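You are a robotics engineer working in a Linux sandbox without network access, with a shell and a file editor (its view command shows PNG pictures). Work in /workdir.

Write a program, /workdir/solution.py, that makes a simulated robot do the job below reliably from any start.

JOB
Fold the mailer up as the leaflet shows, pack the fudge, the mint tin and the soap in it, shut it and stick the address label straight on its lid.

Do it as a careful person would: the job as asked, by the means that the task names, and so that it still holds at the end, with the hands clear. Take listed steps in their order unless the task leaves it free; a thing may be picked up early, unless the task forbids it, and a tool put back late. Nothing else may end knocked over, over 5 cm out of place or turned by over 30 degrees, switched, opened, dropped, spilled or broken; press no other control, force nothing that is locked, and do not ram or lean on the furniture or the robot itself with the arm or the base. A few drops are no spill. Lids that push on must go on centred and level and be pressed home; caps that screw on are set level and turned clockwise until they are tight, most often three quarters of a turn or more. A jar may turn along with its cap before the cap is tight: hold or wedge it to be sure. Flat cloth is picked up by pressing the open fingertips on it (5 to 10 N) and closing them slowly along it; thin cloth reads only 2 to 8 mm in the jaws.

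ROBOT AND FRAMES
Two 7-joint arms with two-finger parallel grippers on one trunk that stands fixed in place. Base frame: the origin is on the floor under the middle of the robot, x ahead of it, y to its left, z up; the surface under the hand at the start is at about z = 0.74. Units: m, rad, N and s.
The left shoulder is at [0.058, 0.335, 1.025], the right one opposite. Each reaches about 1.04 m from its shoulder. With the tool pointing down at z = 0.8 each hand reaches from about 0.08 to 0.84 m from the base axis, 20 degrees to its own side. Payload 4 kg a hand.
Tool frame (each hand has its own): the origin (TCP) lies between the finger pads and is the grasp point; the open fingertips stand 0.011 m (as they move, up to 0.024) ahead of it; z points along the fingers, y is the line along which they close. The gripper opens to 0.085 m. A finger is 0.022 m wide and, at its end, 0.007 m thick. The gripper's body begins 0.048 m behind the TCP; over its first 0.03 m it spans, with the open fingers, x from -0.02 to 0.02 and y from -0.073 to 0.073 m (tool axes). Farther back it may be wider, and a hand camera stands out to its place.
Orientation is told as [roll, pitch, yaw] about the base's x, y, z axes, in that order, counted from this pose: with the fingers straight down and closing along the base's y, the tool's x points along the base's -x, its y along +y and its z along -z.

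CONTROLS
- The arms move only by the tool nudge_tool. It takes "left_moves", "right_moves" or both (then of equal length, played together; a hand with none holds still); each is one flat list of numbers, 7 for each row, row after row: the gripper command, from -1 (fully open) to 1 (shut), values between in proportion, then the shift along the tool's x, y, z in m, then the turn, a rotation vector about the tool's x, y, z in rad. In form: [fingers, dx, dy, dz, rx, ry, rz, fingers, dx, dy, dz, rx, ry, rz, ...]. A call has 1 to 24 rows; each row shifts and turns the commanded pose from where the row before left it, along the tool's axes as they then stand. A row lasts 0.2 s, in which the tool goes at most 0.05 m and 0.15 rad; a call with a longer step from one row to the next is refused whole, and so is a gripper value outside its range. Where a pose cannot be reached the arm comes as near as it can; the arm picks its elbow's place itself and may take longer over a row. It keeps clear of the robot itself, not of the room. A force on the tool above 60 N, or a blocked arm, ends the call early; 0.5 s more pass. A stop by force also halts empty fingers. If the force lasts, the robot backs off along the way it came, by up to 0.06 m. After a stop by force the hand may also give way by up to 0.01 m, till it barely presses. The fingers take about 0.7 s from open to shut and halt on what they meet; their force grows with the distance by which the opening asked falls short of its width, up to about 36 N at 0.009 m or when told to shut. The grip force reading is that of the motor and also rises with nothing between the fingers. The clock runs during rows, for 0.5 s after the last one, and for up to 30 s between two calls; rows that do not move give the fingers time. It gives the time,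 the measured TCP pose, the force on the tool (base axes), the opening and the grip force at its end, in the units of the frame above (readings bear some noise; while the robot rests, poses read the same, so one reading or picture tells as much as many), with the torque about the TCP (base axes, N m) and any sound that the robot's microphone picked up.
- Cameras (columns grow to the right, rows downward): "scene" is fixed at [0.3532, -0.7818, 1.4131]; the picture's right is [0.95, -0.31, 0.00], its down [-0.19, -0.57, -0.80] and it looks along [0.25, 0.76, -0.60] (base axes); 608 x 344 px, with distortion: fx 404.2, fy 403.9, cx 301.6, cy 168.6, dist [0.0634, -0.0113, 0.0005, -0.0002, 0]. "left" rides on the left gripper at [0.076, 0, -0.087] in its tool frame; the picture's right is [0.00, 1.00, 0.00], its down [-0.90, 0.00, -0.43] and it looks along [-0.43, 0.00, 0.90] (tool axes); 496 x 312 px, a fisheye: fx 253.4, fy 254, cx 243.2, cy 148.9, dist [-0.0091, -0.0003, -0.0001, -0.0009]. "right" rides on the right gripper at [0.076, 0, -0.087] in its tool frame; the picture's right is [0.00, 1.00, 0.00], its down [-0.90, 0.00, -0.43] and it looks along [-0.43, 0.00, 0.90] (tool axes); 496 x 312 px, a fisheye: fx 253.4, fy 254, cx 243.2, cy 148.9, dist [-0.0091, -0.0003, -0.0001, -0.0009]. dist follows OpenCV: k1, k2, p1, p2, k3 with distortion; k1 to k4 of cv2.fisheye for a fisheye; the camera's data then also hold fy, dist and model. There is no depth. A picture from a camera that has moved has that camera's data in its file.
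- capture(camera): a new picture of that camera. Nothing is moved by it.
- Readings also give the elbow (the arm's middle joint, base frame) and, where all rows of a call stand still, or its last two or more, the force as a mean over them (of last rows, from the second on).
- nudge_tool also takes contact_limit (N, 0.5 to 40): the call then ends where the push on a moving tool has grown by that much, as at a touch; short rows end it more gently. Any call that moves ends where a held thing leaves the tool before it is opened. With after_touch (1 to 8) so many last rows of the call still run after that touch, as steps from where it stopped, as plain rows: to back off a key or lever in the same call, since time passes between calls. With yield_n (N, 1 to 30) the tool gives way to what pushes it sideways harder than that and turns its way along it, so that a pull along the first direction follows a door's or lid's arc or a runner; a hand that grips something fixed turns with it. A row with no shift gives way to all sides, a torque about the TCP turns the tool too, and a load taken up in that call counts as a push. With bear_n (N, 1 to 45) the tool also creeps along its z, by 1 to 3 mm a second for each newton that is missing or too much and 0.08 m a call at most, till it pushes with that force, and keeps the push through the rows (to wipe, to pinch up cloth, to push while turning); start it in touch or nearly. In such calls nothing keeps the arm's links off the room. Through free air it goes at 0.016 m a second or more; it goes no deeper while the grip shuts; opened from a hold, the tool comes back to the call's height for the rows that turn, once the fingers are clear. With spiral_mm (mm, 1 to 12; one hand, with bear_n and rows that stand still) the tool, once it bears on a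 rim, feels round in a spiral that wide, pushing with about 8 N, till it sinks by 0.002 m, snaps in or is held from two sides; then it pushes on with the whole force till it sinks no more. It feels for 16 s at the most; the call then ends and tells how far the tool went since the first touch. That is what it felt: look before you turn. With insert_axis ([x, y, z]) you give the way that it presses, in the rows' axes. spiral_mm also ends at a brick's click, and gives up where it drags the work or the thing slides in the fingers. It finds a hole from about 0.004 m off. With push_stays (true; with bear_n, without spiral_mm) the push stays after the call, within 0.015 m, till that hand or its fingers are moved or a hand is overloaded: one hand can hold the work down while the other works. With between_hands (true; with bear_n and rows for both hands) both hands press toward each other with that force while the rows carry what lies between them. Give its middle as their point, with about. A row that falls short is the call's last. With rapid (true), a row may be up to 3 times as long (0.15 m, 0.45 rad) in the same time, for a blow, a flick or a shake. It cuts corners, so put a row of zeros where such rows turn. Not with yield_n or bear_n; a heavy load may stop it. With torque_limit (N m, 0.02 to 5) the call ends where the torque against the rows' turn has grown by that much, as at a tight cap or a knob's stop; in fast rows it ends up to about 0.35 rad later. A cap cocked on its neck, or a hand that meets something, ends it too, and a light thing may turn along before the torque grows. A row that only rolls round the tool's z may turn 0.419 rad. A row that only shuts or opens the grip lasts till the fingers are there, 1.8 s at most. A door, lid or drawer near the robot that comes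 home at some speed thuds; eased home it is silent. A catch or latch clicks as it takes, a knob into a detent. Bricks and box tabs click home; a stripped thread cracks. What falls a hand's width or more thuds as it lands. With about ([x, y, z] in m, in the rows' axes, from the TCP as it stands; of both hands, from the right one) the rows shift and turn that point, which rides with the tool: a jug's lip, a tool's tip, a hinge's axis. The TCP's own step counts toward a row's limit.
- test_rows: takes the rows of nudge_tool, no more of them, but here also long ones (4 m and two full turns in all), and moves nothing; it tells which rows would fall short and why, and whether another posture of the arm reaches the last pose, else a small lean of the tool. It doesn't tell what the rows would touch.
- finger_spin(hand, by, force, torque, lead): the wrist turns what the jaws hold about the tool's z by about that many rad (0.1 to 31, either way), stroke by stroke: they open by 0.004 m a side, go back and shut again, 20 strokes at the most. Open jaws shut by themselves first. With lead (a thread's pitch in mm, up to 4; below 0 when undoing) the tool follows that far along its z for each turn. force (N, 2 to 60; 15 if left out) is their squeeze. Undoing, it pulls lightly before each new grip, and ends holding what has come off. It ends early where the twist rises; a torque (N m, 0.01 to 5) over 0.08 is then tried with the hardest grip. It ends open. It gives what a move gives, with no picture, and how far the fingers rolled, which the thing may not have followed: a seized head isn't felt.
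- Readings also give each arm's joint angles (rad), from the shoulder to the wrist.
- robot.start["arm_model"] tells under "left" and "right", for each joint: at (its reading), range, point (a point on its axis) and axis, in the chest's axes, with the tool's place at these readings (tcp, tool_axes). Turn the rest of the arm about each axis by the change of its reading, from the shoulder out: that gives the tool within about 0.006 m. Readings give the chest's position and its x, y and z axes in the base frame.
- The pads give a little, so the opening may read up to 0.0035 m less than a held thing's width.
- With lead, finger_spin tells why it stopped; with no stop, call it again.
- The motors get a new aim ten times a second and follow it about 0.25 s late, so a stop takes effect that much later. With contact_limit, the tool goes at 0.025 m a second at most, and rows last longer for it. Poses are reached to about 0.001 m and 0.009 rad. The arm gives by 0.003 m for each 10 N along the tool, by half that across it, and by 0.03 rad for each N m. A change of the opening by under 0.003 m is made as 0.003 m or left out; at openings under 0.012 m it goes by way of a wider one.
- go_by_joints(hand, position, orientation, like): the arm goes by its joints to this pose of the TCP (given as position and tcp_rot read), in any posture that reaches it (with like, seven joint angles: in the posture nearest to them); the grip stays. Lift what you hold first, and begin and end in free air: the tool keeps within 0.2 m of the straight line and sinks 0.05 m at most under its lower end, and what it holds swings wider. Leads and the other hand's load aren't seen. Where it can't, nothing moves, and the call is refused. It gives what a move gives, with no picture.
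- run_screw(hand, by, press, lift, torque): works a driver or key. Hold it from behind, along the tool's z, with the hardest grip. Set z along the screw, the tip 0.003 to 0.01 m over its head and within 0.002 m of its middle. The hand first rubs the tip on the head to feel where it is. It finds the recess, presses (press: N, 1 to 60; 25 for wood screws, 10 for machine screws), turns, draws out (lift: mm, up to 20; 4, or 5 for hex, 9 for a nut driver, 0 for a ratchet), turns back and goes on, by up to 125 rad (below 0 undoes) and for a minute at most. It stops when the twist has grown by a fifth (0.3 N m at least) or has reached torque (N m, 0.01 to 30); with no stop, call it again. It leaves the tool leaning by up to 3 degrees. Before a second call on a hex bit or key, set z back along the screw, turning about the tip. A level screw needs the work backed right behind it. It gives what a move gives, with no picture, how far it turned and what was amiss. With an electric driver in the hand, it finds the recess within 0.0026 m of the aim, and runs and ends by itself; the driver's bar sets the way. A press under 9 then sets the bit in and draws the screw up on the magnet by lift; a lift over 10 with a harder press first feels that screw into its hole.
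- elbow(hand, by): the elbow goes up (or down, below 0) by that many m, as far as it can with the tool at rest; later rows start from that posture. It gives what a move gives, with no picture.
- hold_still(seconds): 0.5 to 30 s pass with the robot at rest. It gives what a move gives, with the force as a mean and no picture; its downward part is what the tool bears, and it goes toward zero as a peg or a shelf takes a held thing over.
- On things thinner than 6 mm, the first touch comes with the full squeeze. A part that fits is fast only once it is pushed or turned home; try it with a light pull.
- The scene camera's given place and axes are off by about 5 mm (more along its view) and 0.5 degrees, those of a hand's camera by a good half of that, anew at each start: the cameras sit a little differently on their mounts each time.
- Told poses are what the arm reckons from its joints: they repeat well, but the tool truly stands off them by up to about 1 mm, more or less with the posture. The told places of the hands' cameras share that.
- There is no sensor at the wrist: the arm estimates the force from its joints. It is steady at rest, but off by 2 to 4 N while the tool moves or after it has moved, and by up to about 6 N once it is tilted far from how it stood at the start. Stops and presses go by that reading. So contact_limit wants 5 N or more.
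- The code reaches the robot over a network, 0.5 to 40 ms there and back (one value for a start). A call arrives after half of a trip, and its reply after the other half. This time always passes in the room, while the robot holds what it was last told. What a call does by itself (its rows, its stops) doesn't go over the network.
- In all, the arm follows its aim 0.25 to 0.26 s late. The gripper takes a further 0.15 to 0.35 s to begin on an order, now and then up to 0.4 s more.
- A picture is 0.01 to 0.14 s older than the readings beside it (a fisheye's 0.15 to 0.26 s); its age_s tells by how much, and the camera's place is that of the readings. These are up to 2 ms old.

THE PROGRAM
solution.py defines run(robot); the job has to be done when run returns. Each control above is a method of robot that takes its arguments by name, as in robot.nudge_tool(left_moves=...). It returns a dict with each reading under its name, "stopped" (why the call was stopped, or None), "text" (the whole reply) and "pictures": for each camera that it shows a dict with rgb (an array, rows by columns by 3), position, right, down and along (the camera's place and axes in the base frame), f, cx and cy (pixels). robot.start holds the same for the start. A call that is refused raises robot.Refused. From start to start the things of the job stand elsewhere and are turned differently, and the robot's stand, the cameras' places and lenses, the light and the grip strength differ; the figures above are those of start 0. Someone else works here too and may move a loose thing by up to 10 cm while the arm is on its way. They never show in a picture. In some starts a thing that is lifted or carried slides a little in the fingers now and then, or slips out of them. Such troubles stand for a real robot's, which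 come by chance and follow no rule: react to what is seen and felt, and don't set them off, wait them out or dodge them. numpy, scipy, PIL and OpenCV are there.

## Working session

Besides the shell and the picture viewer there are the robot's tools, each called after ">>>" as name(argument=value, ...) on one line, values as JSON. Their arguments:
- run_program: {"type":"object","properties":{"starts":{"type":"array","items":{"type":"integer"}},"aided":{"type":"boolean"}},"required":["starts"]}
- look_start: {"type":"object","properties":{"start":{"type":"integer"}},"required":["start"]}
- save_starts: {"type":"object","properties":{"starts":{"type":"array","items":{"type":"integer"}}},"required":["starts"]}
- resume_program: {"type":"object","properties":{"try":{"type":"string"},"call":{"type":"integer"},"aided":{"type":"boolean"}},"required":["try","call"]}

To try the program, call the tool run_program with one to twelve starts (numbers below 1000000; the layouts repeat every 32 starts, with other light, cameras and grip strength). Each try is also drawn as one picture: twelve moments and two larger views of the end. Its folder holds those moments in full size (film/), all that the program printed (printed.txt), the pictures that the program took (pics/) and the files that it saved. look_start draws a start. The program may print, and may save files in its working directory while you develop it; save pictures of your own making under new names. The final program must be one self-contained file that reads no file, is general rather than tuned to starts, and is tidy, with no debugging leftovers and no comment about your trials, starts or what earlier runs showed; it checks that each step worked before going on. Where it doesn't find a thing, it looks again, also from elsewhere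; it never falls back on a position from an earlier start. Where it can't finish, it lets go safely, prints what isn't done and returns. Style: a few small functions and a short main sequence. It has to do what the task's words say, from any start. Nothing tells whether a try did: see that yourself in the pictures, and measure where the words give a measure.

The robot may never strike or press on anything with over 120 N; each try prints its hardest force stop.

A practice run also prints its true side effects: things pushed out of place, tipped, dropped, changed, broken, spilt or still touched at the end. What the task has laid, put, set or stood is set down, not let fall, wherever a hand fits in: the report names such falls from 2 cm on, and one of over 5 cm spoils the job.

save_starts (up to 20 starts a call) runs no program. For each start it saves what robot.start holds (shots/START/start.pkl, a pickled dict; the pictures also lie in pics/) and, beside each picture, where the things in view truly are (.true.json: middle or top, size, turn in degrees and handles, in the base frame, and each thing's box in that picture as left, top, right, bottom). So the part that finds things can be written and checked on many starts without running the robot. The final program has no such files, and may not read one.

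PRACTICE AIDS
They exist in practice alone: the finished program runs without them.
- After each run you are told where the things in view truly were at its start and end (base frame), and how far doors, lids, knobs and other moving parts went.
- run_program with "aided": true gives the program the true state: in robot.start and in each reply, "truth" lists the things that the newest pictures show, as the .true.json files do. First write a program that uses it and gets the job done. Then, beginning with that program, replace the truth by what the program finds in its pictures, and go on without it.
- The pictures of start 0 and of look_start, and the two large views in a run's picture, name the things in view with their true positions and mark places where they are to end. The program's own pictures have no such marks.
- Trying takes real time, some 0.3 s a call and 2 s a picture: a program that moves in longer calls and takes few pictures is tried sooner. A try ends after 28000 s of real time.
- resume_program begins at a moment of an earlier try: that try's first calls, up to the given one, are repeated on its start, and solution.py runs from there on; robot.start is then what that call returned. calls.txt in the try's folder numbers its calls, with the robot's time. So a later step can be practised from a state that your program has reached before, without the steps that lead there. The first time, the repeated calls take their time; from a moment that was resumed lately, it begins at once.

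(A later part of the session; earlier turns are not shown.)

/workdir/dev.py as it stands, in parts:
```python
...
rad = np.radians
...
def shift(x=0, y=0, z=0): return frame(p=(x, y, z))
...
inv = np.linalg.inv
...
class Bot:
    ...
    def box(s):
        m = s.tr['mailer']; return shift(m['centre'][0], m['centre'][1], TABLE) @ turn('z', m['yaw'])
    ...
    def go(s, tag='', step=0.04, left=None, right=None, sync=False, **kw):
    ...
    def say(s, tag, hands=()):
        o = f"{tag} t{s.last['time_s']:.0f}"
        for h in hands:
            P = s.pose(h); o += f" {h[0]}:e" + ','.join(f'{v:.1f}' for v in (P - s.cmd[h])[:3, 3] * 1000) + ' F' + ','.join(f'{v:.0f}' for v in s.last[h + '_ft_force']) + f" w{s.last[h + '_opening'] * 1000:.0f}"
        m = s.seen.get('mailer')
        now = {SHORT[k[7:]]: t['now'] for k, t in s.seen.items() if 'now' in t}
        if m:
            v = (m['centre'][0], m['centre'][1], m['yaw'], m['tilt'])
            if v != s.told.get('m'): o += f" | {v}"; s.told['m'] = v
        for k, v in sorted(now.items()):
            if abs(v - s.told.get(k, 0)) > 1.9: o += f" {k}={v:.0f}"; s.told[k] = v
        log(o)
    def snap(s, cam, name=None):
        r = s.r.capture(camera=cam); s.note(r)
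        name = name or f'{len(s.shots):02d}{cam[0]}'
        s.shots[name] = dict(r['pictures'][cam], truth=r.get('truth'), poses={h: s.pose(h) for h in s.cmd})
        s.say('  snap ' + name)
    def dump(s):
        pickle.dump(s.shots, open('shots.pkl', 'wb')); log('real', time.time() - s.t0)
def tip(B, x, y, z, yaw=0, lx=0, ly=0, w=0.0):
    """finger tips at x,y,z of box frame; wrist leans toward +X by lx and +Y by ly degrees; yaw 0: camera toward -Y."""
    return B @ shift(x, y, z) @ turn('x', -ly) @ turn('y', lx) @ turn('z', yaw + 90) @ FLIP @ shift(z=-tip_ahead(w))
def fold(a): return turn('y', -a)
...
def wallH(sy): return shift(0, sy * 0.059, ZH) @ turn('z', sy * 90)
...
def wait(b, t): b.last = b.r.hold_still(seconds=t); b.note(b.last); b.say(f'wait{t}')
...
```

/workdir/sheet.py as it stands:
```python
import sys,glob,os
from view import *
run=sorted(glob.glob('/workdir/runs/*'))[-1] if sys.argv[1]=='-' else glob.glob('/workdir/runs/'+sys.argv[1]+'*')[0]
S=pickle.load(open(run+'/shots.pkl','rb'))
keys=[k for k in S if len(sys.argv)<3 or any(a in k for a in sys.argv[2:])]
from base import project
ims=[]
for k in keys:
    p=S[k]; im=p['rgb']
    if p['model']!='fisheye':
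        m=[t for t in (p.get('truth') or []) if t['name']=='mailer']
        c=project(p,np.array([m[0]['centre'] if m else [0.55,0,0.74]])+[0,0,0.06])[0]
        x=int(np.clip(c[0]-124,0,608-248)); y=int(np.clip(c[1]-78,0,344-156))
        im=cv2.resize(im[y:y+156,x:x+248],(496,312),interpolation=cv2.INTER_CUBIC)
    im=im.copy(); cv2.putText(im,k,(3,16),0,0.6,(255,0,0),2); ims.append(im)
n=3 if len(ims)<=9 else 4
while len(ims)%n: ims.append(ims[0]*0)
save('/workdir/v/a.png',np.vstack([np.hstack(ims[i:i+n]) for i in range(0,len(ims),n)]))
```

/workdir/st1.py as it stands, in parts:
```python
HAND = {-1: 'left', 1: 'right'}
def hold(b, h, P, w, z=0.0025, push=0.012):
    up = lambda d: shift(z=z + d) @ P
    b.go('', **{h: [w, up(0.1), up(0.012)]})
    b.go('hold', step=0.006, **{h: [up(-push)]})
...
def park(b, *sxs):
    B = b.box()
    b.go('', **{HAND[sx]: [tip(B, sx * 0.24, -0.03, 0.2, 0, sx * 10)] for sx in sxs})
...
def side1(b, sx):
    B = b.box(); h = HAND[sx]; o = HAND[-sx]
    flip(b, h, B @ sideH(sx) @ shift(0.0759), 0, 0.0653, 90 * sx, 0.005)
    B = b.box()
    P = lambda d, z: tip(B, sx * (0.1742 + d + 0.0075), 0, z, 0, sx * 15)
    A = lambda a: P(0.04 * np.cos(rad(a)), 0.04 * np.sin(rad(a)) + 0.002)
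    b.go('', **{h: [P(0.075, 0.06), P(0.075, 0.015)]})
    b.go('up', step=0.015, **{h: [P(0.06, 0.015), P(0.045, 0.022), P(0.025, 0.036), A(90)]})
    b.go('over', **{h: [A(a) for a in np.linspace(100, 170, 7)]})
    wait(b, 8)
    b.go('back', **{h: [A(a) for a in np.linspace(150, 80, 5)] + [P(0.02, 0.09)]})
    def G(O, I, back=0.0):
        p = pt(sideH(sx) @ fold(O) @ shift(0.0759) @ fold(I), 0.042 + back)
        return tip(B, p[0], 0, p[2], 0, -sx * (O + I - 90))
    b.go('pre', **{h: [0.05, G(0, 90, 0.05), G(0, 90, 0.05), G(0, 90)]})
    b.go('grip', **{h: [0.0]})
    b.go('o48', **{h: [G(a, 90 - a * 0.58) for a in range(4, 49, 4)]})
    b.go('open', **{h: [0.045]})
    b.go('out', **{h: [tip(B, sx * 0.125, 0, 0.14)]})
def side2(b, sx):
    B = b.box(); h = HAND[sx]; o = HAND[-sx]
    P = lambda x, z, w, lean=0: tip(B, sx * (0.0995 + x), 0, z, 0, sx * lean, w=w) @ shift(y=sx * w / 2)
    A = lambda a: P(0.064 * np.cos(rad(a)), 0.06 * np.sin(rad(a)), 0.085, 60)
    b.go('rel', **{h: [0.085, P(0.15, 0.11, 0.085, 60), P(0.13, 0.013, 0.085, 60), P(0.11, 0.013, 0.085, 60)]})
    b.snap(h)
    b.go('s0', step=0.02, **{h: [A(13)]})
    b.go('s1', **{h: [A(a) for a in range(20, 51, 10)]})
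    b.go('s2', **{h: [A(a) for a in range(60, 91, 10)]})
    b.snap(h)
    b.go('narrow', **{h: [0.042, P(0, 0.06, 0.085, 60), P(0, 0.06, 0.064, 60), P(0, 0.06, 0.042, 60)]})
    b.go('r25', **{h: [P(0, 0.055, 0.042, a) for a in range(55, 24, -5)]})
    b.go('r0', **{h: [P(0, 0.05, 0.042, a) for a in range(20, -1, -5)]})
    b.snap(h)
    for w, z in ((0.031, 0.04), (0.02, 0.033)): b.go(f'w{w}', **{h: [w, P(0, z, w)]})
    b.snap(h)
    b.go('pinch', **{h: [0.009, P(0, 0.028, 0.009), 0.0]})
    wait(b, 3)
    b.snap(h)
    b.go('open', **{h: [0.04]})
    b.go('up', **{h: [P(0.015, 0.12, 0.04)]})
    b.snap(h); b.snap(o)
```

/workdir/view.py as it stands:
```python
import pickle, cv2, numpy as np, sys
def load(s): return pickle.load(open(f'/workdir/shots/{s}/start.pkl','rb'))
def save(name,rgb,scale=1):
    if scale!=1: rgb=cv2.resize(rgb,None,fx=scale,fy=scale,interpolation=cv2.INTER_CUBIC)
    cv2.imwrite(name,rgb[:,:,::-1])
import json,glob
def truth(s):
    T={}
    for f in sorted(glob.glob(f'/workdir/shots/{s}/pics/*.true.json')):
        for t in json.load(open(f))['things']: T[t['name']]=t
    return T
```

View /workdir/v/a.png

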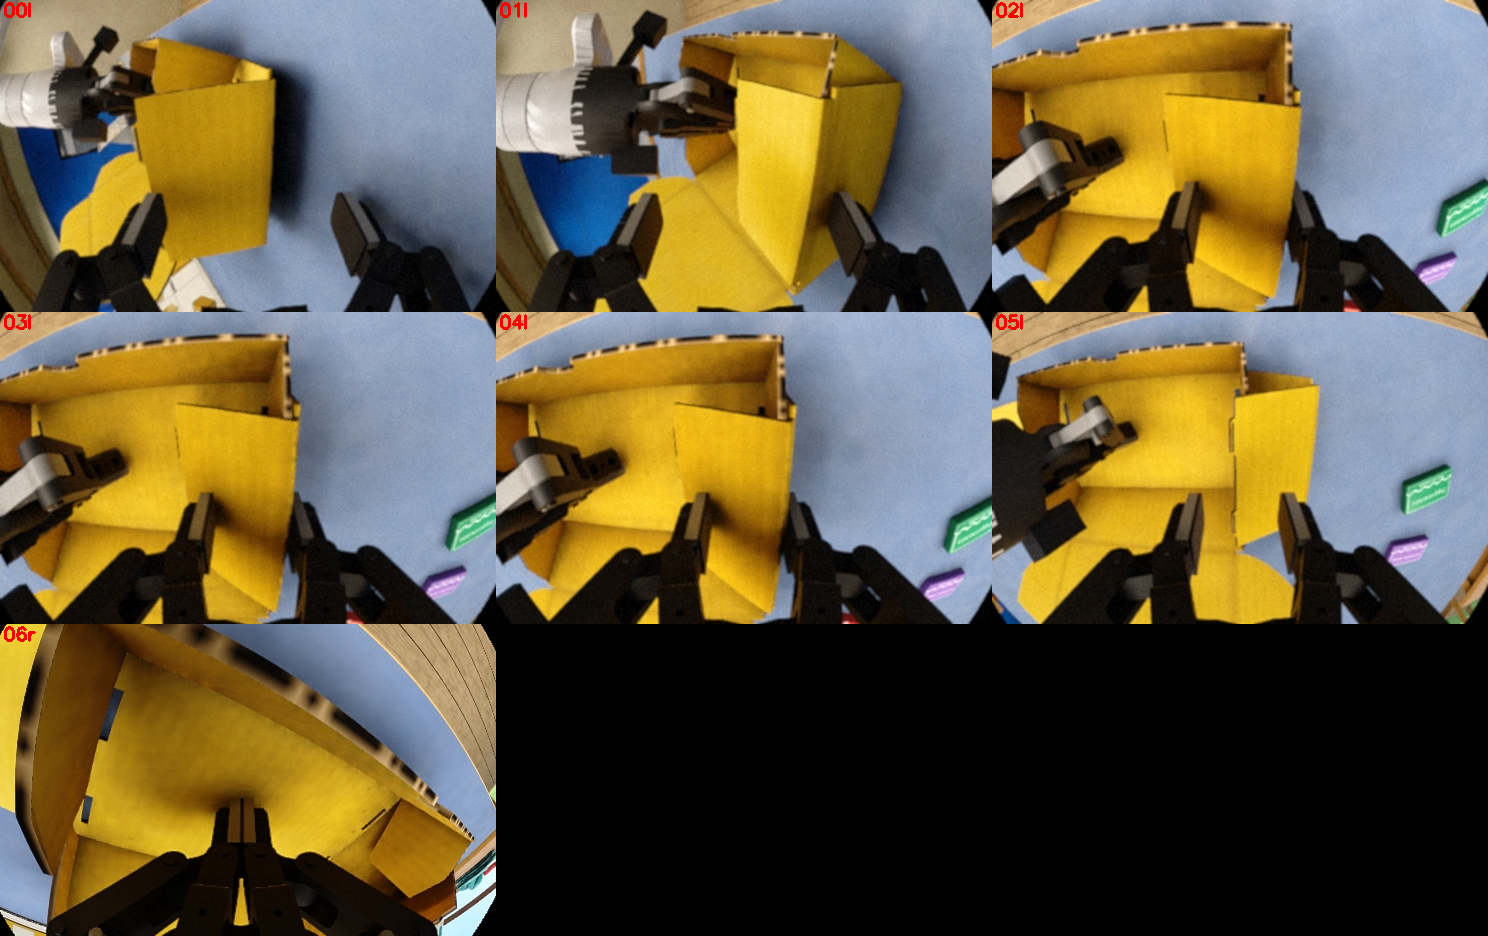

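```bash
cd /workdir && cat >> st1.py <<'E'
def upright(b, sx, sy, a0, t):
    B = b.box(); h = HAND[sx]
    def G(a, up=0.0):
        W = wallH(sy) @ fold(a - 90) @ inv(wallH(sy))
        return B @ W @ tip(np.eye(4), sx * 0.095, sy * 0.022, 0.04, 0, 0, -15 if sy > 0 else 10) @ shift(z=-up)
    b.go('', **{h: [0.04, G(a0, 0.08), G(a0, 0.05), G(a0)]})
    b.go('grip', **{h: [0.0]})
    b.go('pulled', **{h: [G(a) for a in np.linspace(a0, 94, 6)]})
    wait(b, t)
    b.go('open', **{h: [0.04]})
    b.go('', **{h: [G(94, 0.08)]}); b.snap(h)
E
cat > e8.py <<'E'
def run(robot):
    b = Bot(robot)
    upright(b, -1, -1, 72, 1)
    upright(b, -1, 1, 67, 1)
    upright(b, -1, -1, 80, 10)
    upright(b, -1, 1, 80, 10)
    upright(b, -1, -1, 80, 30)
    upright(b, -1, 1, 80, 30)
    park(b, -1); wait(b, 30); b.snap('left')
    b.dump()
E
sed -i 's/> 1.9: o +=/> 0.9: o +=/' dev.py
./mk st1.py e8.py; python3 mock.py 0.516 0.002 -94
```

```text
time 149.1000000000001
```

>>> resume_program(try="019_start15", call=78, aided=true)

```text
start 15: the program ran to its end; ended at 368 s after 45 calls; force stops 0; side effects: none; picture: runs/027_start15/film.png
truly, at the start (base frame, m): mailer middle [0.496, 0.001, 0.741], turned -93.0 degrees; fudge middle [0.788, 0.176, 0.748], turned -34.0 degrees; mailer inside top [0.5, 0.0, 0.743], turned -93.0 degrees; mint tin middle [0.607, 0.335, 0.748], turned -76.0 degrees; soap middle [0.72, 0.339, 0.748], turned -93.0 degrees; address label middle [0.537, -0.445, 0.816], turned -80.0 degrees; mailer left inner wall middle [0.507, 0.209, 0.741], turned to 0.0 degrees (shut 90.0, open 0.0); mailer left wall top middle [0.505, 0.171, 0.741], turned to 0.0 degrees (shut 90.0, open 0.0); mailer left outer wall middle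 [0.503, 0.133, 0.741], turned to -0.0 degrees (shut 90.0, open 0.0); mailer left back ear middle [0.594, 0.117, 0.741], turned to 0.0 degrees (shut 90.0, open 0.0); mailer left front ear middle [0.41, 0.126, 0.741], turned to -0.0 degrees (shut 90.0, open 0.0); mailer right front ear middle [0.398, -0.116, 0.741], turned to -0.0 degrees (shut 90.0, open 0.0); mailer right outer wall middle [0.49, -0.132, 0.741], turned to -0.0 degrees (shut 90.0, open 0.0); mailer right wall top middle [0.488, -0.17, 0.741], turned to 0.0 degrees (shut 90.0, open 0.0); mailer right inner wall middle [0.486, -0.207, 0.741], turned to 0.0 degrees (shut 90.0, open 0.0); mailer left lid wing middle [0.687, 0.104, 0.741], turned to 0.0 degrees (shut 90.0, open 0.0)
truly, at the end (base frame, m): mailer middle [0.515, 0.0, 0.741], turned -94.0 degrees; fudge middle [0.788, 0.176, 0.748], turned -34.0 degrees; mailer inside top [0.519, 0.0, 0.743], turned -94.0 degrees; mint tin middle [0.607, 0.335, 0.748], turned -76.0 degrees; soap middle [0.72, 0.339, 0.748], turned -93.0 degrees; address label middle [0.537, -0.445, 0.816], turned -80.0 degrees; mailer right lid wing middle [0.583, -0.117, 0.867], turned to 0.0 degrees (shut 90.0, open 0.0); mailer left lid wing middle [0.596, 0.108, 0.867], turned to 0.0 degrees (shut 90.0, open 0.0); mailer right inner wall middle [0.502, -0.208, 0.742], turned to -0.0 degrees (shut 90.0, open 0.0); mailer left inner wall middle [0.528, 0.208, 0.742], turned to 0.0 degrees (shut 90.0, open 0.0); mailer right wall top middle [0.505, -0.171, 0.742], turned to 0.0 degrees (shut 90.0, open 0.0); mailer right front ear middle [0.472, -0.091, 0.778], turned to 93.1 degrees (shut 90.0, open 0.0); mailer left wall top middle [0.526, 0.17, 0.742], turned to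 0.2 degrees (shut 90.0, open 0.0); mailer left front ear middle [0.484, 0.097, 0.778], turned to 89.3 degrees (shut 90.0, open 0.0); mailer right back ear middle [0.546, -0.098, 0.778], turned to 88.4 degrees (shut 90.0, open 0.0); mailer left back ear middle [0.558, 0.093, 0.778], turned to 89.4 degrees (shut 90.0, open 0.0)
truly, parts that move: mailer left inner wall turns from 90 (shut) to 0 (open) degrees: 0 at the start, 0 to 0.1 on the way, 0 at the end; mailer left wall top turns from 90 (shut) to 0 (open) degrees: 0 at the start, 0 to 0.2 on the way, 0.2 at the end; mailer left outer wall turns from 90 (shut) to 0 (open) degrees: -0 at the start, -0 to 0.2 on the way, 0.2 at the end; mailer left back ear turns from 90 (shut) to 0 (open) degrees: 0 at the start, 0 to 90 on the way, 89.4 at the end; mailer left front ear turns from 90 (shut) to 0 (open) degrees: -0 at the start, -0 to 90.2 on the way, 89.3 at the end; mailer right front ear turns from 90 (shut) to 0 (open) degrees: -0 at the start, -0 to 93.2 on the way, 93.1 at the end; mailer right outer wall turns from 90 (shut) to 0 (open) degrees: -0 at the start, -0 to -0 on the way, -0 at the end; mailer right wall top turns from 90 (shut) to 0 (open) degrees: 0 at the start, 0 to 0 on the way, 0 at the end
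```

```bash
cd /workdir && ./lg; python3 sheet.py -
```

```text
grip t203 l:e-0.5,1.0,0.2 F0,-0,-1 w3 | (0.516, 0.003, -94.0, 0) B=67 F=72 Lbe=89 Lfe=90 Rfe=93
pulled t205 l:e-0.8,0.7,1.5 F-4,2,4 w3 | (0.517, 0.002, -94.0, 0) F=92
wait1 t206
open t208 l:e-0.8,0.7,1.4 F-3,0,-1 w40 F=82
  snap 00l t210
grip t213 l:e-0.6,0.9,-1.6 F-0,-0,0 w3 | (0.517, 0.003, -94.0, 0)
pulled t215 l:e-1.1,0.6,0.1 F1,-1,2 w3 | (0.515, 0.002, -93.0, 0) B=92
wait1 t216
open t218 l:e-1.1,0.8,-1.0 F2,-1,-0 w40 B=83
  snap 01l t219
grip t223 l:e-0.7,0.7,0.1 F-1,-0,-0 w3
pulled t225 l:e-1.6,0.6,2.2 F-2,1,4 w3 | (0.516, 0.001, -94.0, 0) B=81 F=92
wait10 t235
open t237 l:e-1.4,0.7,2.1 F-1,1,-1 w40 F=82 Lfe=89
  snap 02l t239
grip t243 l:e-1.3,0.9,-0.1 F-1,-0,-0 w3 | (0.516, 0.002, -94.0, 0)
pulled t245 l:e-0.1,0.6,2.2 F2,-0,6 w3 | (0.515, 0.001, -94.0, 0) B=92
wait10 t255 | (0.515, 0.001, -93.0, 0)
open t256 l:e-0.4,0.9,-0.1 F-0,0,1 w40 B=83
  snap 03l t258
grip t262 l:e-0.6,0.7,0.3 F-1,0,-0 w3
pulled t264 l:e-1.1,0.1,2.9 F-2,2,2 w3 | (0.517, 0.0, -94.0, 0) B=81 F=92
wait30 t294
open t296 l:e-1.1,0.2,0.6 F-1,-1,1 w40 F=82
  snap 04l t297
grip t301 l:e-1.3,1.2,-0.8 F-1,-1,1 w3 | (0.517, 0.001, -94.0, 0)
pulled t303 l:e-0.6,0.4,1.3 F2,-1,2 w3 | (0.515, 0.0, -94.0, 0) B=92
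wait30 t333
open t334 l:e-0.7,0.2,0.1 F1,-2,1 w40 B=83
  snap 05l t335
wait30 t368 Rbe=88
  snap 06l t368
real 196.43726253509521
```

```bash
cd /workdir && cat > e8.py <<'E'
def run(robot):
    b = Bot(robot)
    upright(b, -1, -1, 72, 1)
    upright(b, -1, 1, 67, 1)
    park(b, -1)
    B = b.box()
    hold(b, 'right', tip(B, 0.018, -0.005, 0, 30, 16, -8), 0.0, z=0.006, push=0.015)
    side1(b, -1)
    side2(b, -1)
    b.dump()
E
python3 - <<'E'
s=open('st1.py').read()
s=s.replace("tip(B, sx * (0.0995 + x), 0, z, 0, sx * lean, w=w)","tip(B, sx * (0.0995 + x), 0, z, 0, sx * lean, np.interp(lean, [0, 40], [-6, 0]), w=w)")
s=s.replace("return tip(B, p[0], 0, p[2], 0,","return tip(B, p[0], -0.01, p[2], 0,").replace("tip(B, sx * 0.125, 0, 0.14)","tip(B, sx * 0.125, -0.01, 0.14)")
open('st1.py','w').write(s)
E
./mk st1.py e8.py; python3 mock.py 0.516 0.002 -94
```

```text
'rel' side2:247 run:284  LOW left 10 link
's0' side2:249 run:284  LOW left 10 link
'r0' side2:255 run:284  HANDS 14 link-link
time 68.10000000000018
```

>>> resume_program(try="019_start15", call=78, aided=true)

```text
start 15: the program ran to its end; ended at 282 s after 52 calls; force stops 0; side effects: post box is still touched; picture: runs/028_start15/film.png
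truly, at the start (base frame, m): mailer middle [0.496, 0.001, 0.741], turned -93.0 degrees; fudge middle [0.788, 0.176, 0.748], turned -34.0 degrees; mailer inside top [0.5, 0.0, 0.743], turned -93.0 degrees; mint tin middle [0.607, 0.335, 0.748], turned -76.0 degrees; soap middle [0.72, 0.339, 0.748], turned -93.0 degrees; address label middle [0.537, -0.445, 0.816], turned -80.0 degrees; mailer left inner wall middle [0.507, 0.209, 0.741], turned to 0.0 degrees (shut 90.0, open 0.0); mailer left wall top middle [0.505, 0.171, 0.741], turned to 0.0 degrees (shut 90.0, open 0.0); mailer left outer wall middle [0.503, 0.133, 0.741], turned to -0.0 degrees (shut 90.0, open 0.0); mailer left back ear middle [0.594, 0.117, 0.741], turned to 0.0 degrees (shut 90.0, open 0.0); mailer left front ear middle [0.41, 0.126, 0.741], turned to -0.0 degrees (shut 90.0, open 0.0); mailer right front ear middle [0.398, -0.116, 0.741], turned to -0.0 degrees (shut 90.0, open 0.0); mailer right outer wall middle [0.49, -0.132, 0.741], turned to -0.0 degrees (shut 90.0, open 0.0); mailer right wall top middle [0.488, -0.17, 0.741], turned to 0.0 degrees (shut 90.0, open 0.0); mailer right inner wall middle [0.486, -0.207, 0.741], turned to 0.0 degrees (shut 90.0, open 0.0); mailer left lid wing middle [0.687, 0.104, 0.741], turned to 0.0 degrees (shut 90.0, open 0.0)
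truly, at the end (base frame, m): mailer middle [0.517, 0.002, 0.741], turned -94.0 degrees; fudge middle [0.788, 0.176, 0.748], turned -34.0 degrees; mailer inside top [0.521, 0.002, 0.743], turned -94.0 degrees; mint tin middle [0.607, 0.335, 0.748], turned -76.0 degrees; soap middle [0.72, 0.339, 0.748], turned -93.0 degrees; address label middle [0.537, -0.445, 0.816], turned -80.0 degrees; mailer front wall middle [0.448, 0.007, 0.774], turned to 72.9 degrees (shut 90.0, open 0.0); mailer left inner wall middle [0.526, 0.12, 0.815], turned to 93.4 degrees (shut 90.0, open 0.0); mailer right front ear middle [0.467, -0.088, 0.781], turned to 93.1 degrees (shut 90.0, open 0.0); mailer back wall middle [0.587, -0.003, 0.774], turned to 71.9 degrees (shut 90.0, open 0.0); mailer right back ear middle [0.554, -0.097, 0.781], turned to 88.4 degrees (shut 90.0, open 0.0); mailer left wall top middle [0.528, 0.148, 0.796], turned to 8.8 degrees (shut 90.0, open 0.0); mailer left front ear middle [0.481, 0.101, 0.781], turned to 88.2 degrees (shut 90.0, open 0.0); mailer left lid wing middle [0.623, 0.107, 0.862], turned to 0.0 degrees (shut 90.0, open 0.0); mailer right outer wall middle [0.508, -0.131, 0.742], turned to 0.6 degrees (shut 90.0, open 0.0); mailer left back ear middle [0.568, 0.095, 0.781], turned to 86.1 degrees (shut 90.0, open 0.0)
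truly, parts that move: mailer left inner wall turns from 90 (shut) to 0 (open) degrees: 0 at the start, 0 to 154.7 on the way, 93.4 at the end; mailer left wall top turns from 90 (shut) to 0 (open) degrees: 0 at the start, 0 to 24.2 on the way, 8.8 at the end; mailer left outer wall turns from 90 (shut) to 0 (open) degrees: -0 at the start, -0 to 90 on the way, 89.7 at the end; mailer left back ear turns from 90 (shut) to 0 (open) degrees: 0 at the start, 0 to 89.8 on the way, 86.1 at the end; mailer left front ear turns from 90 (shut) to 0 (open) degrees: -0 at the start, -0 to 90.8 on the way, 88.2 at the end; mailer right front ear turns from 90 (shut) to 0 (open) degrees: -0 at the start, -0 to 93.2 on the way, 93.1 at the end; mailer right outer wall turns from 90 (shut) to 0 (open) degrees: -0 at the start, -0 to 0.7 on the way, 0.6 at the end; mailer right wall top turns from 90 (shut) to 0 (open) degrees: 0 at the start, 0 to 0 on the way, 0 at the end
```

```bash
cd /workdir && ./lg | tail -24; python3 sheet.py -
```

```text
o48 t255 l:e-1.1,1.0,-0.5 F-2,2,-0 w3 Li=62 Lo=47 Lt=1
open t256 l:e-0.5,-0.2,-0.0 F-0,0,0 w45 Li=82 Lo=19 Lt=2
out t258 l:e-1.1,-0.9,-0.2 F-1,-0,-2 w45
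rel t261 l:e-1.0,-0.2,-0.1 F1,4,-2 w85
  snap 02l t261
s0 t262 l:e-1.3,0.2,-1.0 F0,2,-2 w85 Li=89
s1 t264 l:e-0.8,1.0,-0.3 F0,6,-4 w85 Lo=47
s2 t265 l:e-1.0,0.5,-0.6 F-0,5,-2 w85 Lo=88
  snap 03l t265
narrow t267 l:e-0.8,0.5,-0.3 F-1,3,0 w42 | (0.517, 0.001, -94.0, 0) B=71 F=72
r25 t269 l:e-1.0,0.4,-0.4 F-2,2,-1 w42 Li=96
r0 t271 l:e-1.3,0.1,0.8 F1,-0,0 w42 Li=120 Lo=90 Lt=5
  snap 04l t271
w0.031 t272 l:e-1.3,-2.2,8.6 F-1,-0,17 w36 Lfe=90 Li=119 Lt=12
w0.02 t274 l:e-0.9,-7.0,13.0 F-2,-8,22 w36 Li=117 Lt=17
  snap 05l t274
pinch t275 l:e-1.3,-11.8,16.7 F-3,-12,28 w35 Li=114 Lt=21
wait3 t278 Li=112 Lt=24
  snap 06l t278
open t281 l:e-1.7,-12.6,17.1 F-1,-3,1 w40 B=72 F=73 Li=116 Lt=15
up t282 l:e-1.2,-0.4,-0.6 F-1,0,0 w40 | (0.517, 0.002, -94.0, 0) Lbe=86 Lfe=88 Li=93 Lt=9
  snap 07l t282
  snap 08r t282
real 111.22073554992676
```

View /workdir/v/a.png

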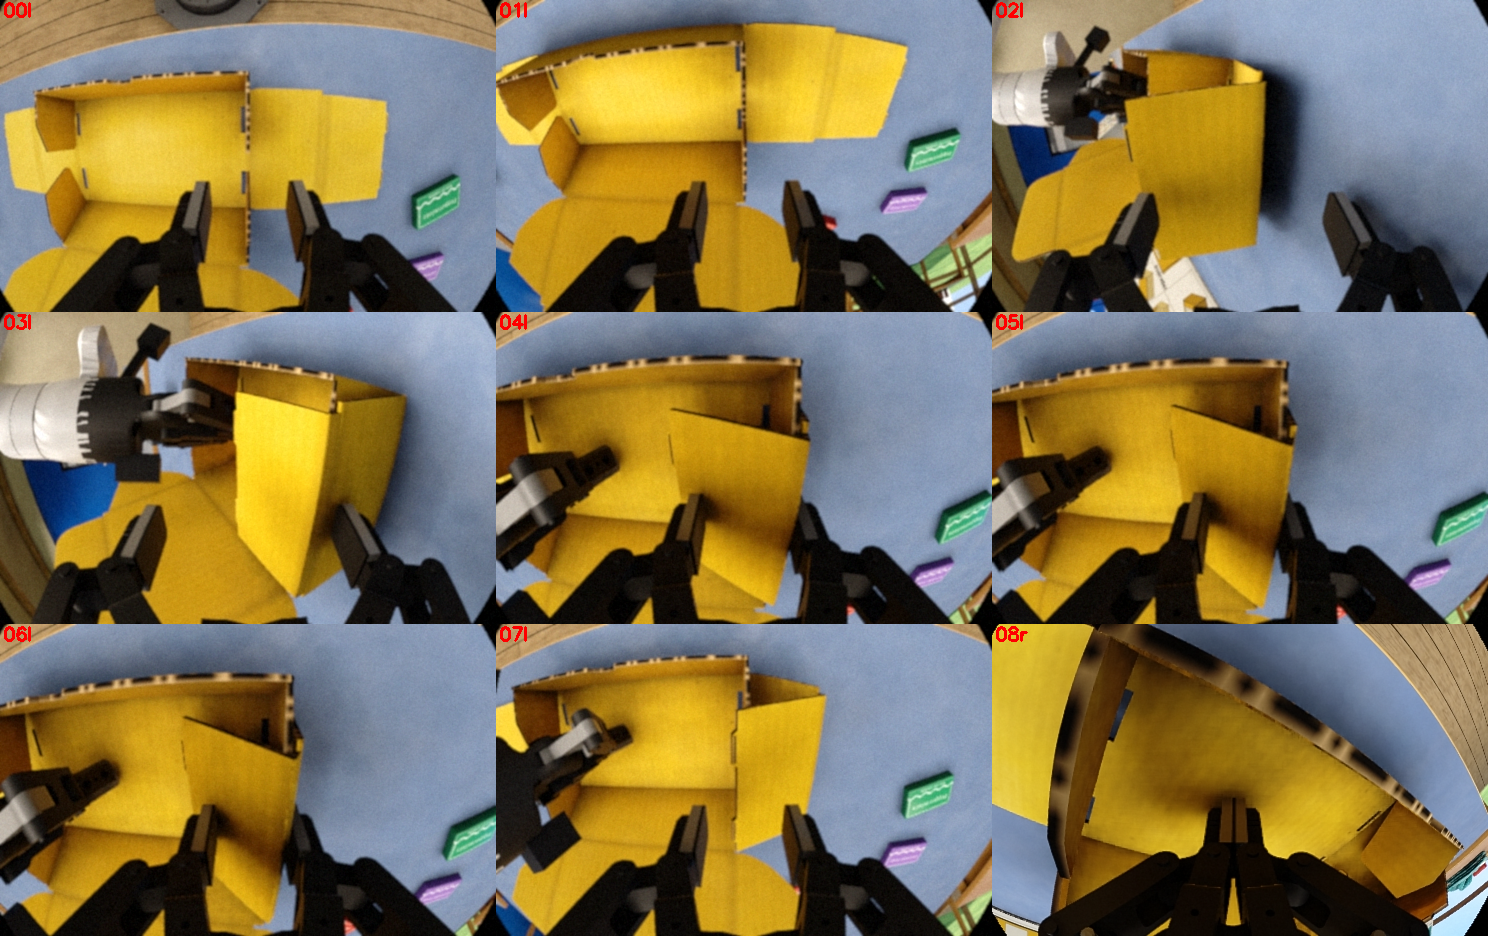

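```bash
cd /workdir && ./lg | head -22; python3 - <<'E'
from view import *
from base import *
S=pickle.load(open('runs/028_start15/shots.pkl','rb'))
for k,p in S.items(): print(k,{t['name'][7:]:t['now'] for t in p['truth'] if 'now' in t})
ims=[cv2.resize(S[k]['rgb'][20:260,140:420],None,fx=2.6,fy=2.6,interpolation=cv2.INTER_CUBIC) for k in('03l','06l')]
save('v/a.png',np.hstack(ims))
E
```

```text
grip t202 l:e-1.1,1.1,-1.2 F-1,0,-1 w3 | (0.516, 0.003, -94.0, 0) B=67 F=72 Lbe=89 Lfe=90 Rfe=93
pulled t204 l:e-0.8,1.0,0.2 F-1,2,5 w3 | (0.518, 0.002, -94.0, 0) F=92
wait1 t206
open t207 l:e-1.0,0.7,-1.2 F-0,0,1 w40 F=82
  snap 00l t208
grip t211 l:e-0.6,0.4,-1.9 F-0,0,-0 w3
pulled t213 l:e-0.6,0.5,0.8 F1,-2,2 w3 | (0.516, 0.002, -94.0, 0) B=92
wait1 t214
open t215 l:e-0.8,0.7,-0.8 F-0,-2,0 w40 | (0.516, 0.002, -93.0, 0) B=83
  snap 01l t216
hold t223 r:e-0.5,-1.3,13.9 F-4,-7,26 w0 Rbe=88
lifted t231 l:e-1.2,0.4,6.6 F-5,4,10 w0 Li=86 Lt=2
off t232 l:e-0.2,0.3,1.2 F-1,-1,-1 w0 Li=41
up t236 l:e-0.5,1.0,0.6 F-0,4,1 w0 Li=79 Lo=4 Lt=9
over t238 l:e-0.9,-0.2,1.5 F-1,1,4 w0 Li=155 Lo=-0 Lt=13
wait8 t246
back t248 l:e-0.6,0.3,0.0 F-1,1,-1 w0 Li=92 Lt=2
pre t251 l:e-0.7,0.4,-0.1 F-1,0,-0 w50
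grip t252 l:e-0.5,0.1,-0.3 F0,1,-0 w3 Li=89
o48 t255 l:e-1.1,1.0,-0.5 F-2,2,-0 w3 Li=62 Lo=47 Lt=1
open t256 l:e-0.5,-0.2,-0.0 F-0,0,0 w45 Li=82 Lo=19 Lt=2
out t258 l:e-1.1,-0.9,-0.2 F-1,-0,-2 w45
00l {'left back ear': 89.3, 'left lid wing': 0.0, 'left front ear': 89.9, 'left outer wall': 0.0, 'lid': -0.0, 'front wall': 81.8, 'left wall top': 0.2, 'back wall': 67.6, 'left inner wall': 0.1, 'tuck flap': -0.0}
01l {'left lid wing': 0.0, 'left front ear': 89.9, 'left back ear': 89.1, 'lid': 0.0, 'left outer wall': 0.2, 'front wall': 81.6, 'left wall top': 0.2, 'back wall': 83.0, 'tuck flap': -0.0, 'left inner wall': 0.1}
02l {'left inner wall': 82.4, 'left wall top': 2.3, 'front wall': 81.5, 'right front ear': 93.1, 'back wall': 83.0, 'left outer wall': 19.4, 'right back ear': 88.4, 'right outer wall': 0.1, 'left front ear': 89.9, 'left back ear': 89.1}
03l {'left wall top': 2.5, 'left inner wall': 88.8, 'front wall': 81.5, 'left outer wall': 88.0, 'right front ear': 93.1, 'left front ear': 89.9, 'back wall': 83.0, 'left back ear': 89.2, 'left lid wing': 0.0, 'right back ear': 88.4, 'right outer wall': 0.1}
04l {'left inner wall': 119.9, 'left wall top': 5.0, 'left outer wall': 90.0, 'left front ear': 89.7, 'left back ear': 89.6, 'front wall': 72.0, 'right front ear': 93.1, 'back wall': 70.7, 'right back ear': 88.4, 'right outer wall': 0.7}
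05l {'left wall top': 17.0, 'left inner wall': 116.5, 'left outer wall': 89.8, 'left front ear': 89.5, 'left back ear': 89.5, 'front wall': 72.2, 'right front ear': 93.1, 'back wall': 71.0, 'right back ear': 88.4, 'right outer wall': 0.7}
06l {'left wall top': 24.2, 'left inner wall': 112.4, 'left outer wall': 89.5, 'left front ear': 89.4, 'left back ear': 89.3, 'front wall': 72.8, 'right front ear': 93.1, 'back wall': 71.6, 'right back ear': 88.4, 'right outer wall': 0.7}
07l {'front wall': 72.9, 'left inner wall': 93.4, 'right front ear': 93.1, 'back wall': 71.9, 'right back ear': 88.4, 'left wall top': 8.8, 'left front ear': 88.2, 'left lid wing': 0.0, 'right outer wall': 0.6, 'left back ear': 86.1}
08r {'front wall': 72.9, 'left inner wall': 93.4, 'right front ear': 93.1, 'back wall': 71.9, 'right back ear': 88.4, 'left wall top': 8.8, 'left front ear': 88.2, 'left lid wing': 0.0, 'right outer wall': 0.6, 'left back ear': 86.1}
```

View /workdir/v/a.png

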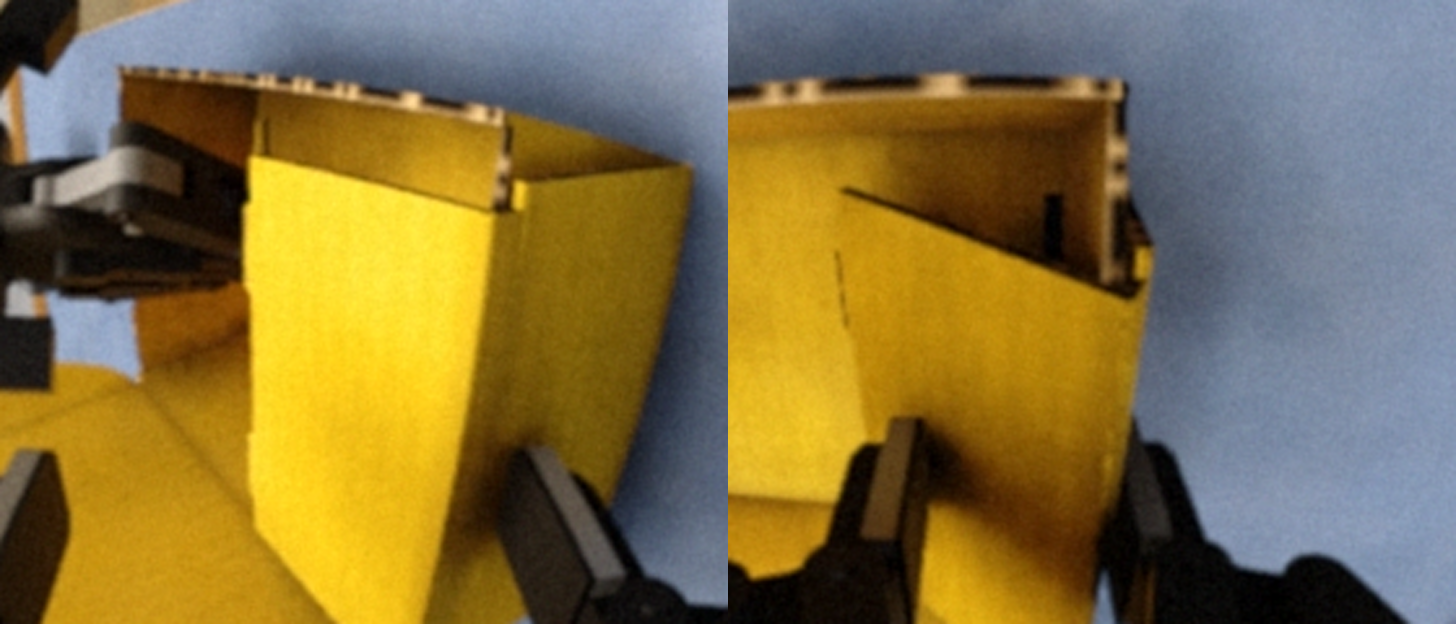

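```bash
cd /workdir && python3 - <<'E'
s=open('st1.py').read()
i=s.index("    b.go('s1'"); j=s.index("def upright")
s=s[:i]+'''    b.go('s1', **{h: [A(a) for a in range(20, 61, 10)]})
    b.go('narrow', **{h: [0.036, A(60, 0.085), A(60, 0.06), A(60, 0.036)]})
    b.go('s2', **{h: [A(a, 0.036) for a in range(70, 91, 10)]})
    b.snap(h)
    b.go('r25', **{h: [P(0, 0.055, 0.036, a) for a in range(55, 24, -5)]})
    b.go('r0', **{h: [P(0, 0.05, 0.036, a) for a in range(20, -1, -5)]})
    for z in (0.04, 0.03, 0.022): b.go(f'z{z}', **{h: [P(0, z, 0.036)]})
    b.snap(h)
    for w in (0.026, 0.017): b.go(f'w{w}', **{h: [P(0, 0.022, w), w]})
    b.snap(h)
    b.go('pinch', **{h: [P(0, 0.02, 0.009), 0.0]})
    wait(b, 1)
    b.go('down', **{h: [P(0, 0.012, 0.009)]})
    wait(b, 3)
    b.snap(h)
    b.go('open', **{h: [0.04]})
    b.go('up', **{h: [P(0.015, 0.12, 0.04)]})
    b.snap(h); b.snap(o)
'''+s[j:]
s=s.replace("A = lambda a: P(0.064 * np.cos(rad(a)), 0.06 * np.sin(rad(a)), 0.085, 60)","A = lambda a, w=0.085: P(0.064 * np.cos(rad(a)), 0.06 * np.sin(rad(a)), w, 60)")
open('st1.py','w').write(s)
E
./mk st1.py e8.py; python3 mock.py 0.516 0.002 -94
```

```text
'rel' side2:247 run:287  LOW left 10 link
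's0' side2:249 run:287  LOW left 10 link
'z0.04' side2:256 run:287  HANDS 12 link-link
'z0.03' side2:256 run:287  HANDS 9 link-link
'z0.022' side2:256 run:287  HANDS 7 link-link
'w0.026' side2:258 run:287  HANDS 9 link-link
'w0.017' side2:258 run:287  HANDS 14 link-link
'open' side2:265 run:287  HANDS 11 link-link
time 71.70000000000019
```

>>> resume_program(try="019_start15", call=78, aided=true)

```text
start 15: the program ran to its end; ended at 287 s after 57 calls; force stops 0; side effects: post box is still touched; picture: runs/029_start15/film.png
truly, at the start (base frame, m): mailer middle [0.496, 0.001, 0.741], turned -93.0 degrees; fudge middle [0.788, 0.176, 0.748], turned -34.0 degrees; mailer inside top [0.5, 0.0, 0.743], turned -93.0 degrees; mint tin middle [0.607, 0.335, 0.748], turned -76.0 degrees; soap middle [0.72, 0.339, 0.748], turned -93.0 degrees; address label middle [0.537, -0.445, 0.816], turned -80.0 degrees; mailer left inner wall middle [0.507, 0.209, 0.741], turned to 0.0 degrees (shut 90.0, open 0.0); mailer left wall top middle [0.505, 0.171, 0.741], turned to 0.0 degrees (shut 90.0, open 0.0); mailer left outer wall middle [0.503, 0.133, 0.741], turned to -0.0 degrees (shut 90.0, open 0.0); mailer left back ear middle [0.594, 0.117, 0.741], turned to 0.0 degrees (shut 90.0, open 0.0); mailer left front ear middle [0.41, 0.126, 0.741], turned to -0.0 degrees (shut 90.0, open 0.0); mailer right front ear middle [0.398, -0.116, 0.741], turned to -0.0 degrees (shut 90.0, open 0.0); mailer right outer wall middle [0.49, -0.132, 0.741], turned to -0.0 degrees (shut 90.0, open 0.0); mailer right wall top middle [0.488, -0.17, 0.741], turned to 0.0 degrees (shut 90.0, open 0.0); mailer right inner wall middle [0.486, -0.207, 0.741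], turned to 0.0 degrees (shut 90.0, open 0.0); mailer left lid wing middle [0.687, 0.104, 0.741], turned to 0.0 degrees (shut 90.0, open 0.0)
truly, at the end (base frame, m): mailer middle [0.519, 0.006, 0.741], turned -93.0 degrees; fudge middle [0.788, 0.176, 0.748], turned -34.0 degrees; mailer inside top [0.523, 0.006, 0.743], turned -93.0 degrees; mint tin middle [0.607, 0.335, 0.748], turned -76.0 degrees; soap middle [0.72, 0.339, 0.748], turned -93.0 degrees; address label middle [0.537, -0.445, 0.816], turned -80.0 degrees; mailer front wall middle [0.456, 0.01, 0.775], turned to 81.8 degrees (shut 90.0, open 0.0); mailer right front ear middle [0.477, -0.085, 0.778], turned to 93.1 degrees (shut 90.0, open 0.0); mailer left inner wall middle [0.526, 0.115, 0.811], turned to 85.4 degrees (shut 90.0, open 0.0); mailer back wall middle [0.583, 0.002, 0.776], turned to 83.0 degrees (shut 90.0, open 0.0); mailer right back ear middle [0.551, -0.092, 0.778], turned to 88.4 degrees (shut 90.0, open 0.0); mailer left lid wing middle [0.6, 0.114, 0.867], turned to 0.0 degrees (shut 90.0, open 0.0); mailer left wall top middle [0.528, 0.148, 0.799], turned to 28.4 degrees (shut 90.0, open 0.0); mailer left front ear middle [0.487, 0.105, 0.778], turned to 86.0 degrees (shut 90.0, open 0.0); mailer right outer wall middle [0.512, -0.127, 0.742], turned to 0.7 degrees (shut 90.0, open 0.0); mailer left back ear middle [0.562, 0.099, 0.778], turned to 88.8 degrees (shut 90.0, open 0.0)
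truly, parts that move: mailer left inner wall turns from 90 (shut) to 0 (open) degrees: 0 at the start, 0 to 154.7 on the way, 85.4 at the end; mailer left wall top turns from 90 (shut) to 0 (open) degrees: 0 at the start, 0 to 59.6 on the way, 28.4 at the end; mailer left outer wall turns from 90 (shut) to 0 (open) degrees: -0 at the start, -0 to 90.5 on the way, 90 at the end; mailer left back ear turns from 90 (shut) to 0 (open) degrees: 0 at the start, 0 to 90.8 on the way, 88.8 at the end; mailer left front ear turns from 90 (shut) to 0 (open) degrees: -0 at the start, -0 to 90.7 on the way, 86 at the end; mailer right front ear turns from 90 (shut) to 0 (open) degrees: -0 at the start, -0 to 93.2 on the way, 93.1 at the end; mailer right outer wall turns from 90 (shut) to 0 (open) degrees: -0 at the start, -0 to 2.4 on the way, 0.7 at the end; mailer right wall top turns from 90 (shut) to 0 (open) degrees: 0 at the start, 0 to 0 on the way, 0 at the end
```

```bash
cd /workdir && ./lg | tail -28; python3 sheet.py -
```

```text
open t256 l:e-0.6,-0.1,0.5 F-2,2,-2 w45 Li=82 Lo=19 Lt=1
out t257 l:e-0.5,-0.4,0.2 F-1,-0,-2 w45
rel t261 l:e-1.2,0.1,0.8 F1,4,-1 w85
  snap 02l t261
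s0 t262 l:e-1.2,-0.3,0.5 F-0,3,-1 w85 Li=91
s1 t264 l:e-1.0,0.7,0.7 F2,4,-4 w85 Lo=57
narrow t266 l:e-1.0,0.9,-0.2 F-1,2,-2 w36
s2 t267 l:e-1.3,0.5,0.4 F-0,5,-3 w36 Lo=88
  snap 03l t267
r25 t270 l:e-0.7,0.2,-0.3 F1,3,-1 w36 Li=101 Lo=90
r0 t271 l:e-0.9,0.2,-0.5 F0,4,-0 w37 Lbe=91 Li=126 Lt=4
z0.04 t272 l:e-0.9,0.3,-0.2 F-0,2,4 w37 Li=133
z0.03 t272 l:e-1.1,0.1,0.8 F0,1,4 w37 Li=135 Lt=9
z0.022 t274 l:e-1.0,-0.0,0.9 F-0,0,2 w38 Li=132 Lt=16
  snap 04l t274 Lt=15
w0.026 t275 l:e-2.8,-1.4,-5.5 F0,-5,-1 w40 | (0.518, 0.006, -93.0, 0) Li=134
w0.017 t277 l:e-3.1,-2.0,-7.0 F-0,-6,-4 w36 | (0.518, 0.009, -92.0, 0) Li=133 Lt=19
  snap 05l t277
pinch t278 l:e-2.7,-2.0,-7.7 F-0,-8,-4 w30 | (0.518, 0.01, -92.0, 1) Li=131 Lt=29
wait1 t280 | (0.52, 0.008, -93.0, 2) Li=124 Lo=90 Lt=54 Ro=2
down t281 l:e0.4,4.8,-3.8 F0,7,-0 w9 | (0.52, 0.007, -93.0, 0) Li=121 Lt=59 Ro=1
wait3 t284 | (0.519, 0.006, -93.0, 0)
  snap 06l t284
open t286 l:e-0.1,4.4,-3.6 F-2,0,0 w40 Lbe=90 Lfe=90 Lt=44
up t287 l:e-1.0,-0.4,-0.4 F0,-0,-2 w40 Lfe=86 Li=85 Lt=28
  snap 07l t287
  snap 08r t287
real 114.85909628868103
```

View /workdir/v/a.png

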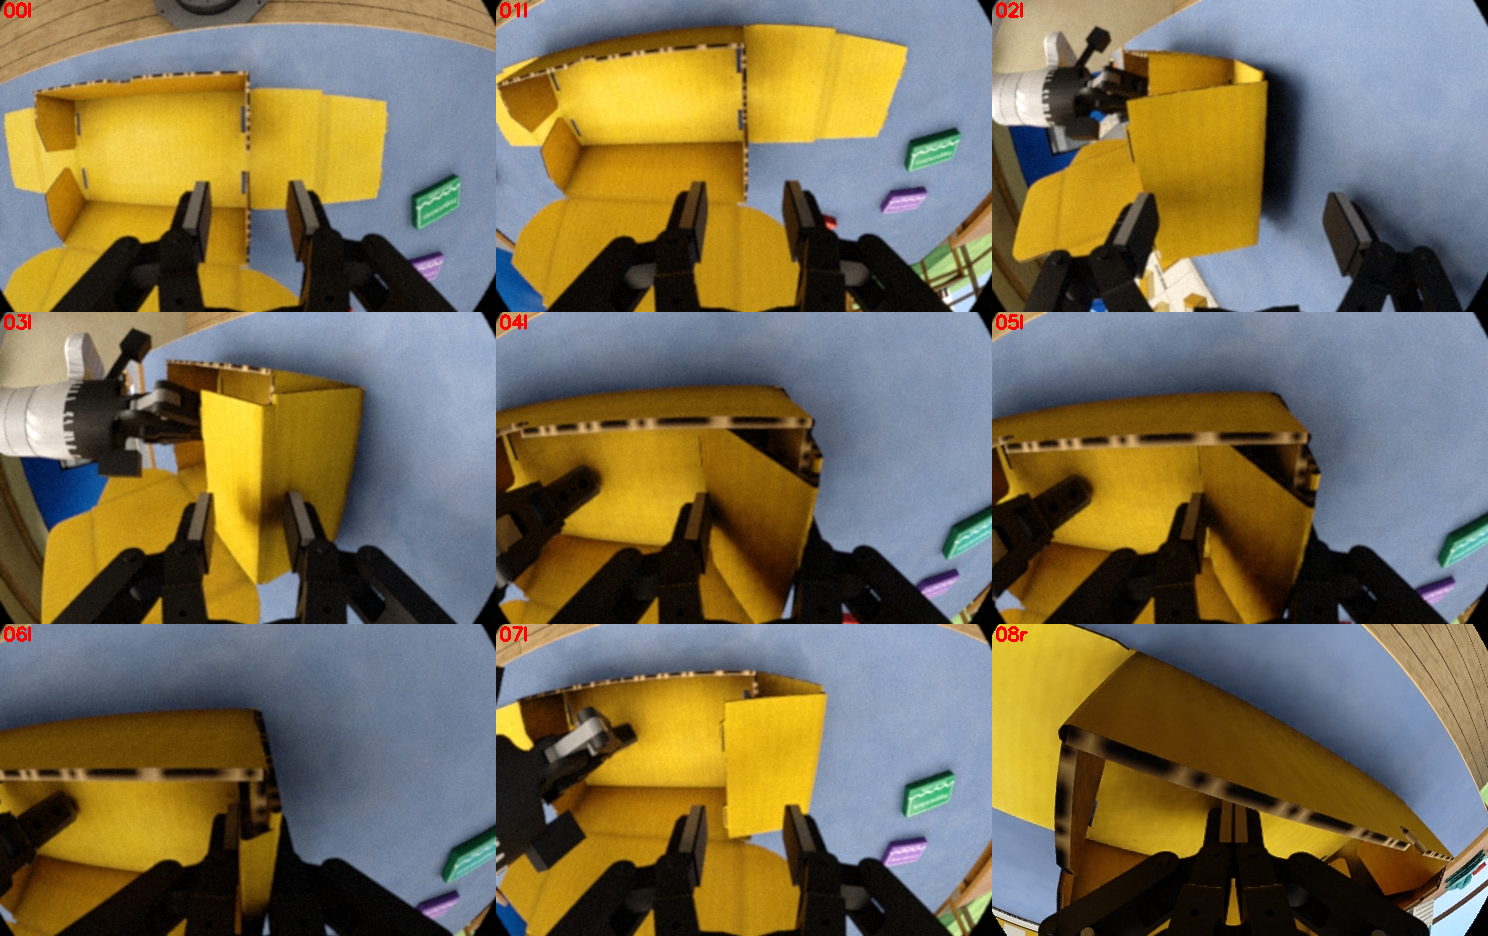

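```bash
cd /workdir && cut -c1-90 runs/029*/calls.txt | tail -32
```

```text
104 246.1 s hold_still
105 248.2 s nudge_tool
106 250.6 s nudge_tool
107 251.9 s nudge_tool
108 254.8 s nudge_tool
109 256.2 s nudge_tool
110 257.3 s nudge_tool
111 261.0 s nudge_tool
112 261.1 s capture
113 262.2 s nudge_tool
114 263.7 s nudge_tool
115 265.7 s nudge_tool
116 266.8 s nudge_tool
117 266.8 s capture
118 269.5 s nudge_tool
119 271.1 s nudge_tool
120 271.8 s nudge_tool
121 272.5 s nudge_tool
122 273.8 s nudge_tool
123 273.8 s capture
124 275.4 s nudge_tool
125 277.1 s nudge_tool
126 277.1 s capture
127 278.1 s nudge_tool
128 279.6 s hold_still
129 280.9 s nudge_tool
130 284.4 s hold_still
131 284.5 s capture
132 286.2 s nudge_tool
133 287.4 s nudge_tool
134 287.4 s capture
135 287.4 s capture
```

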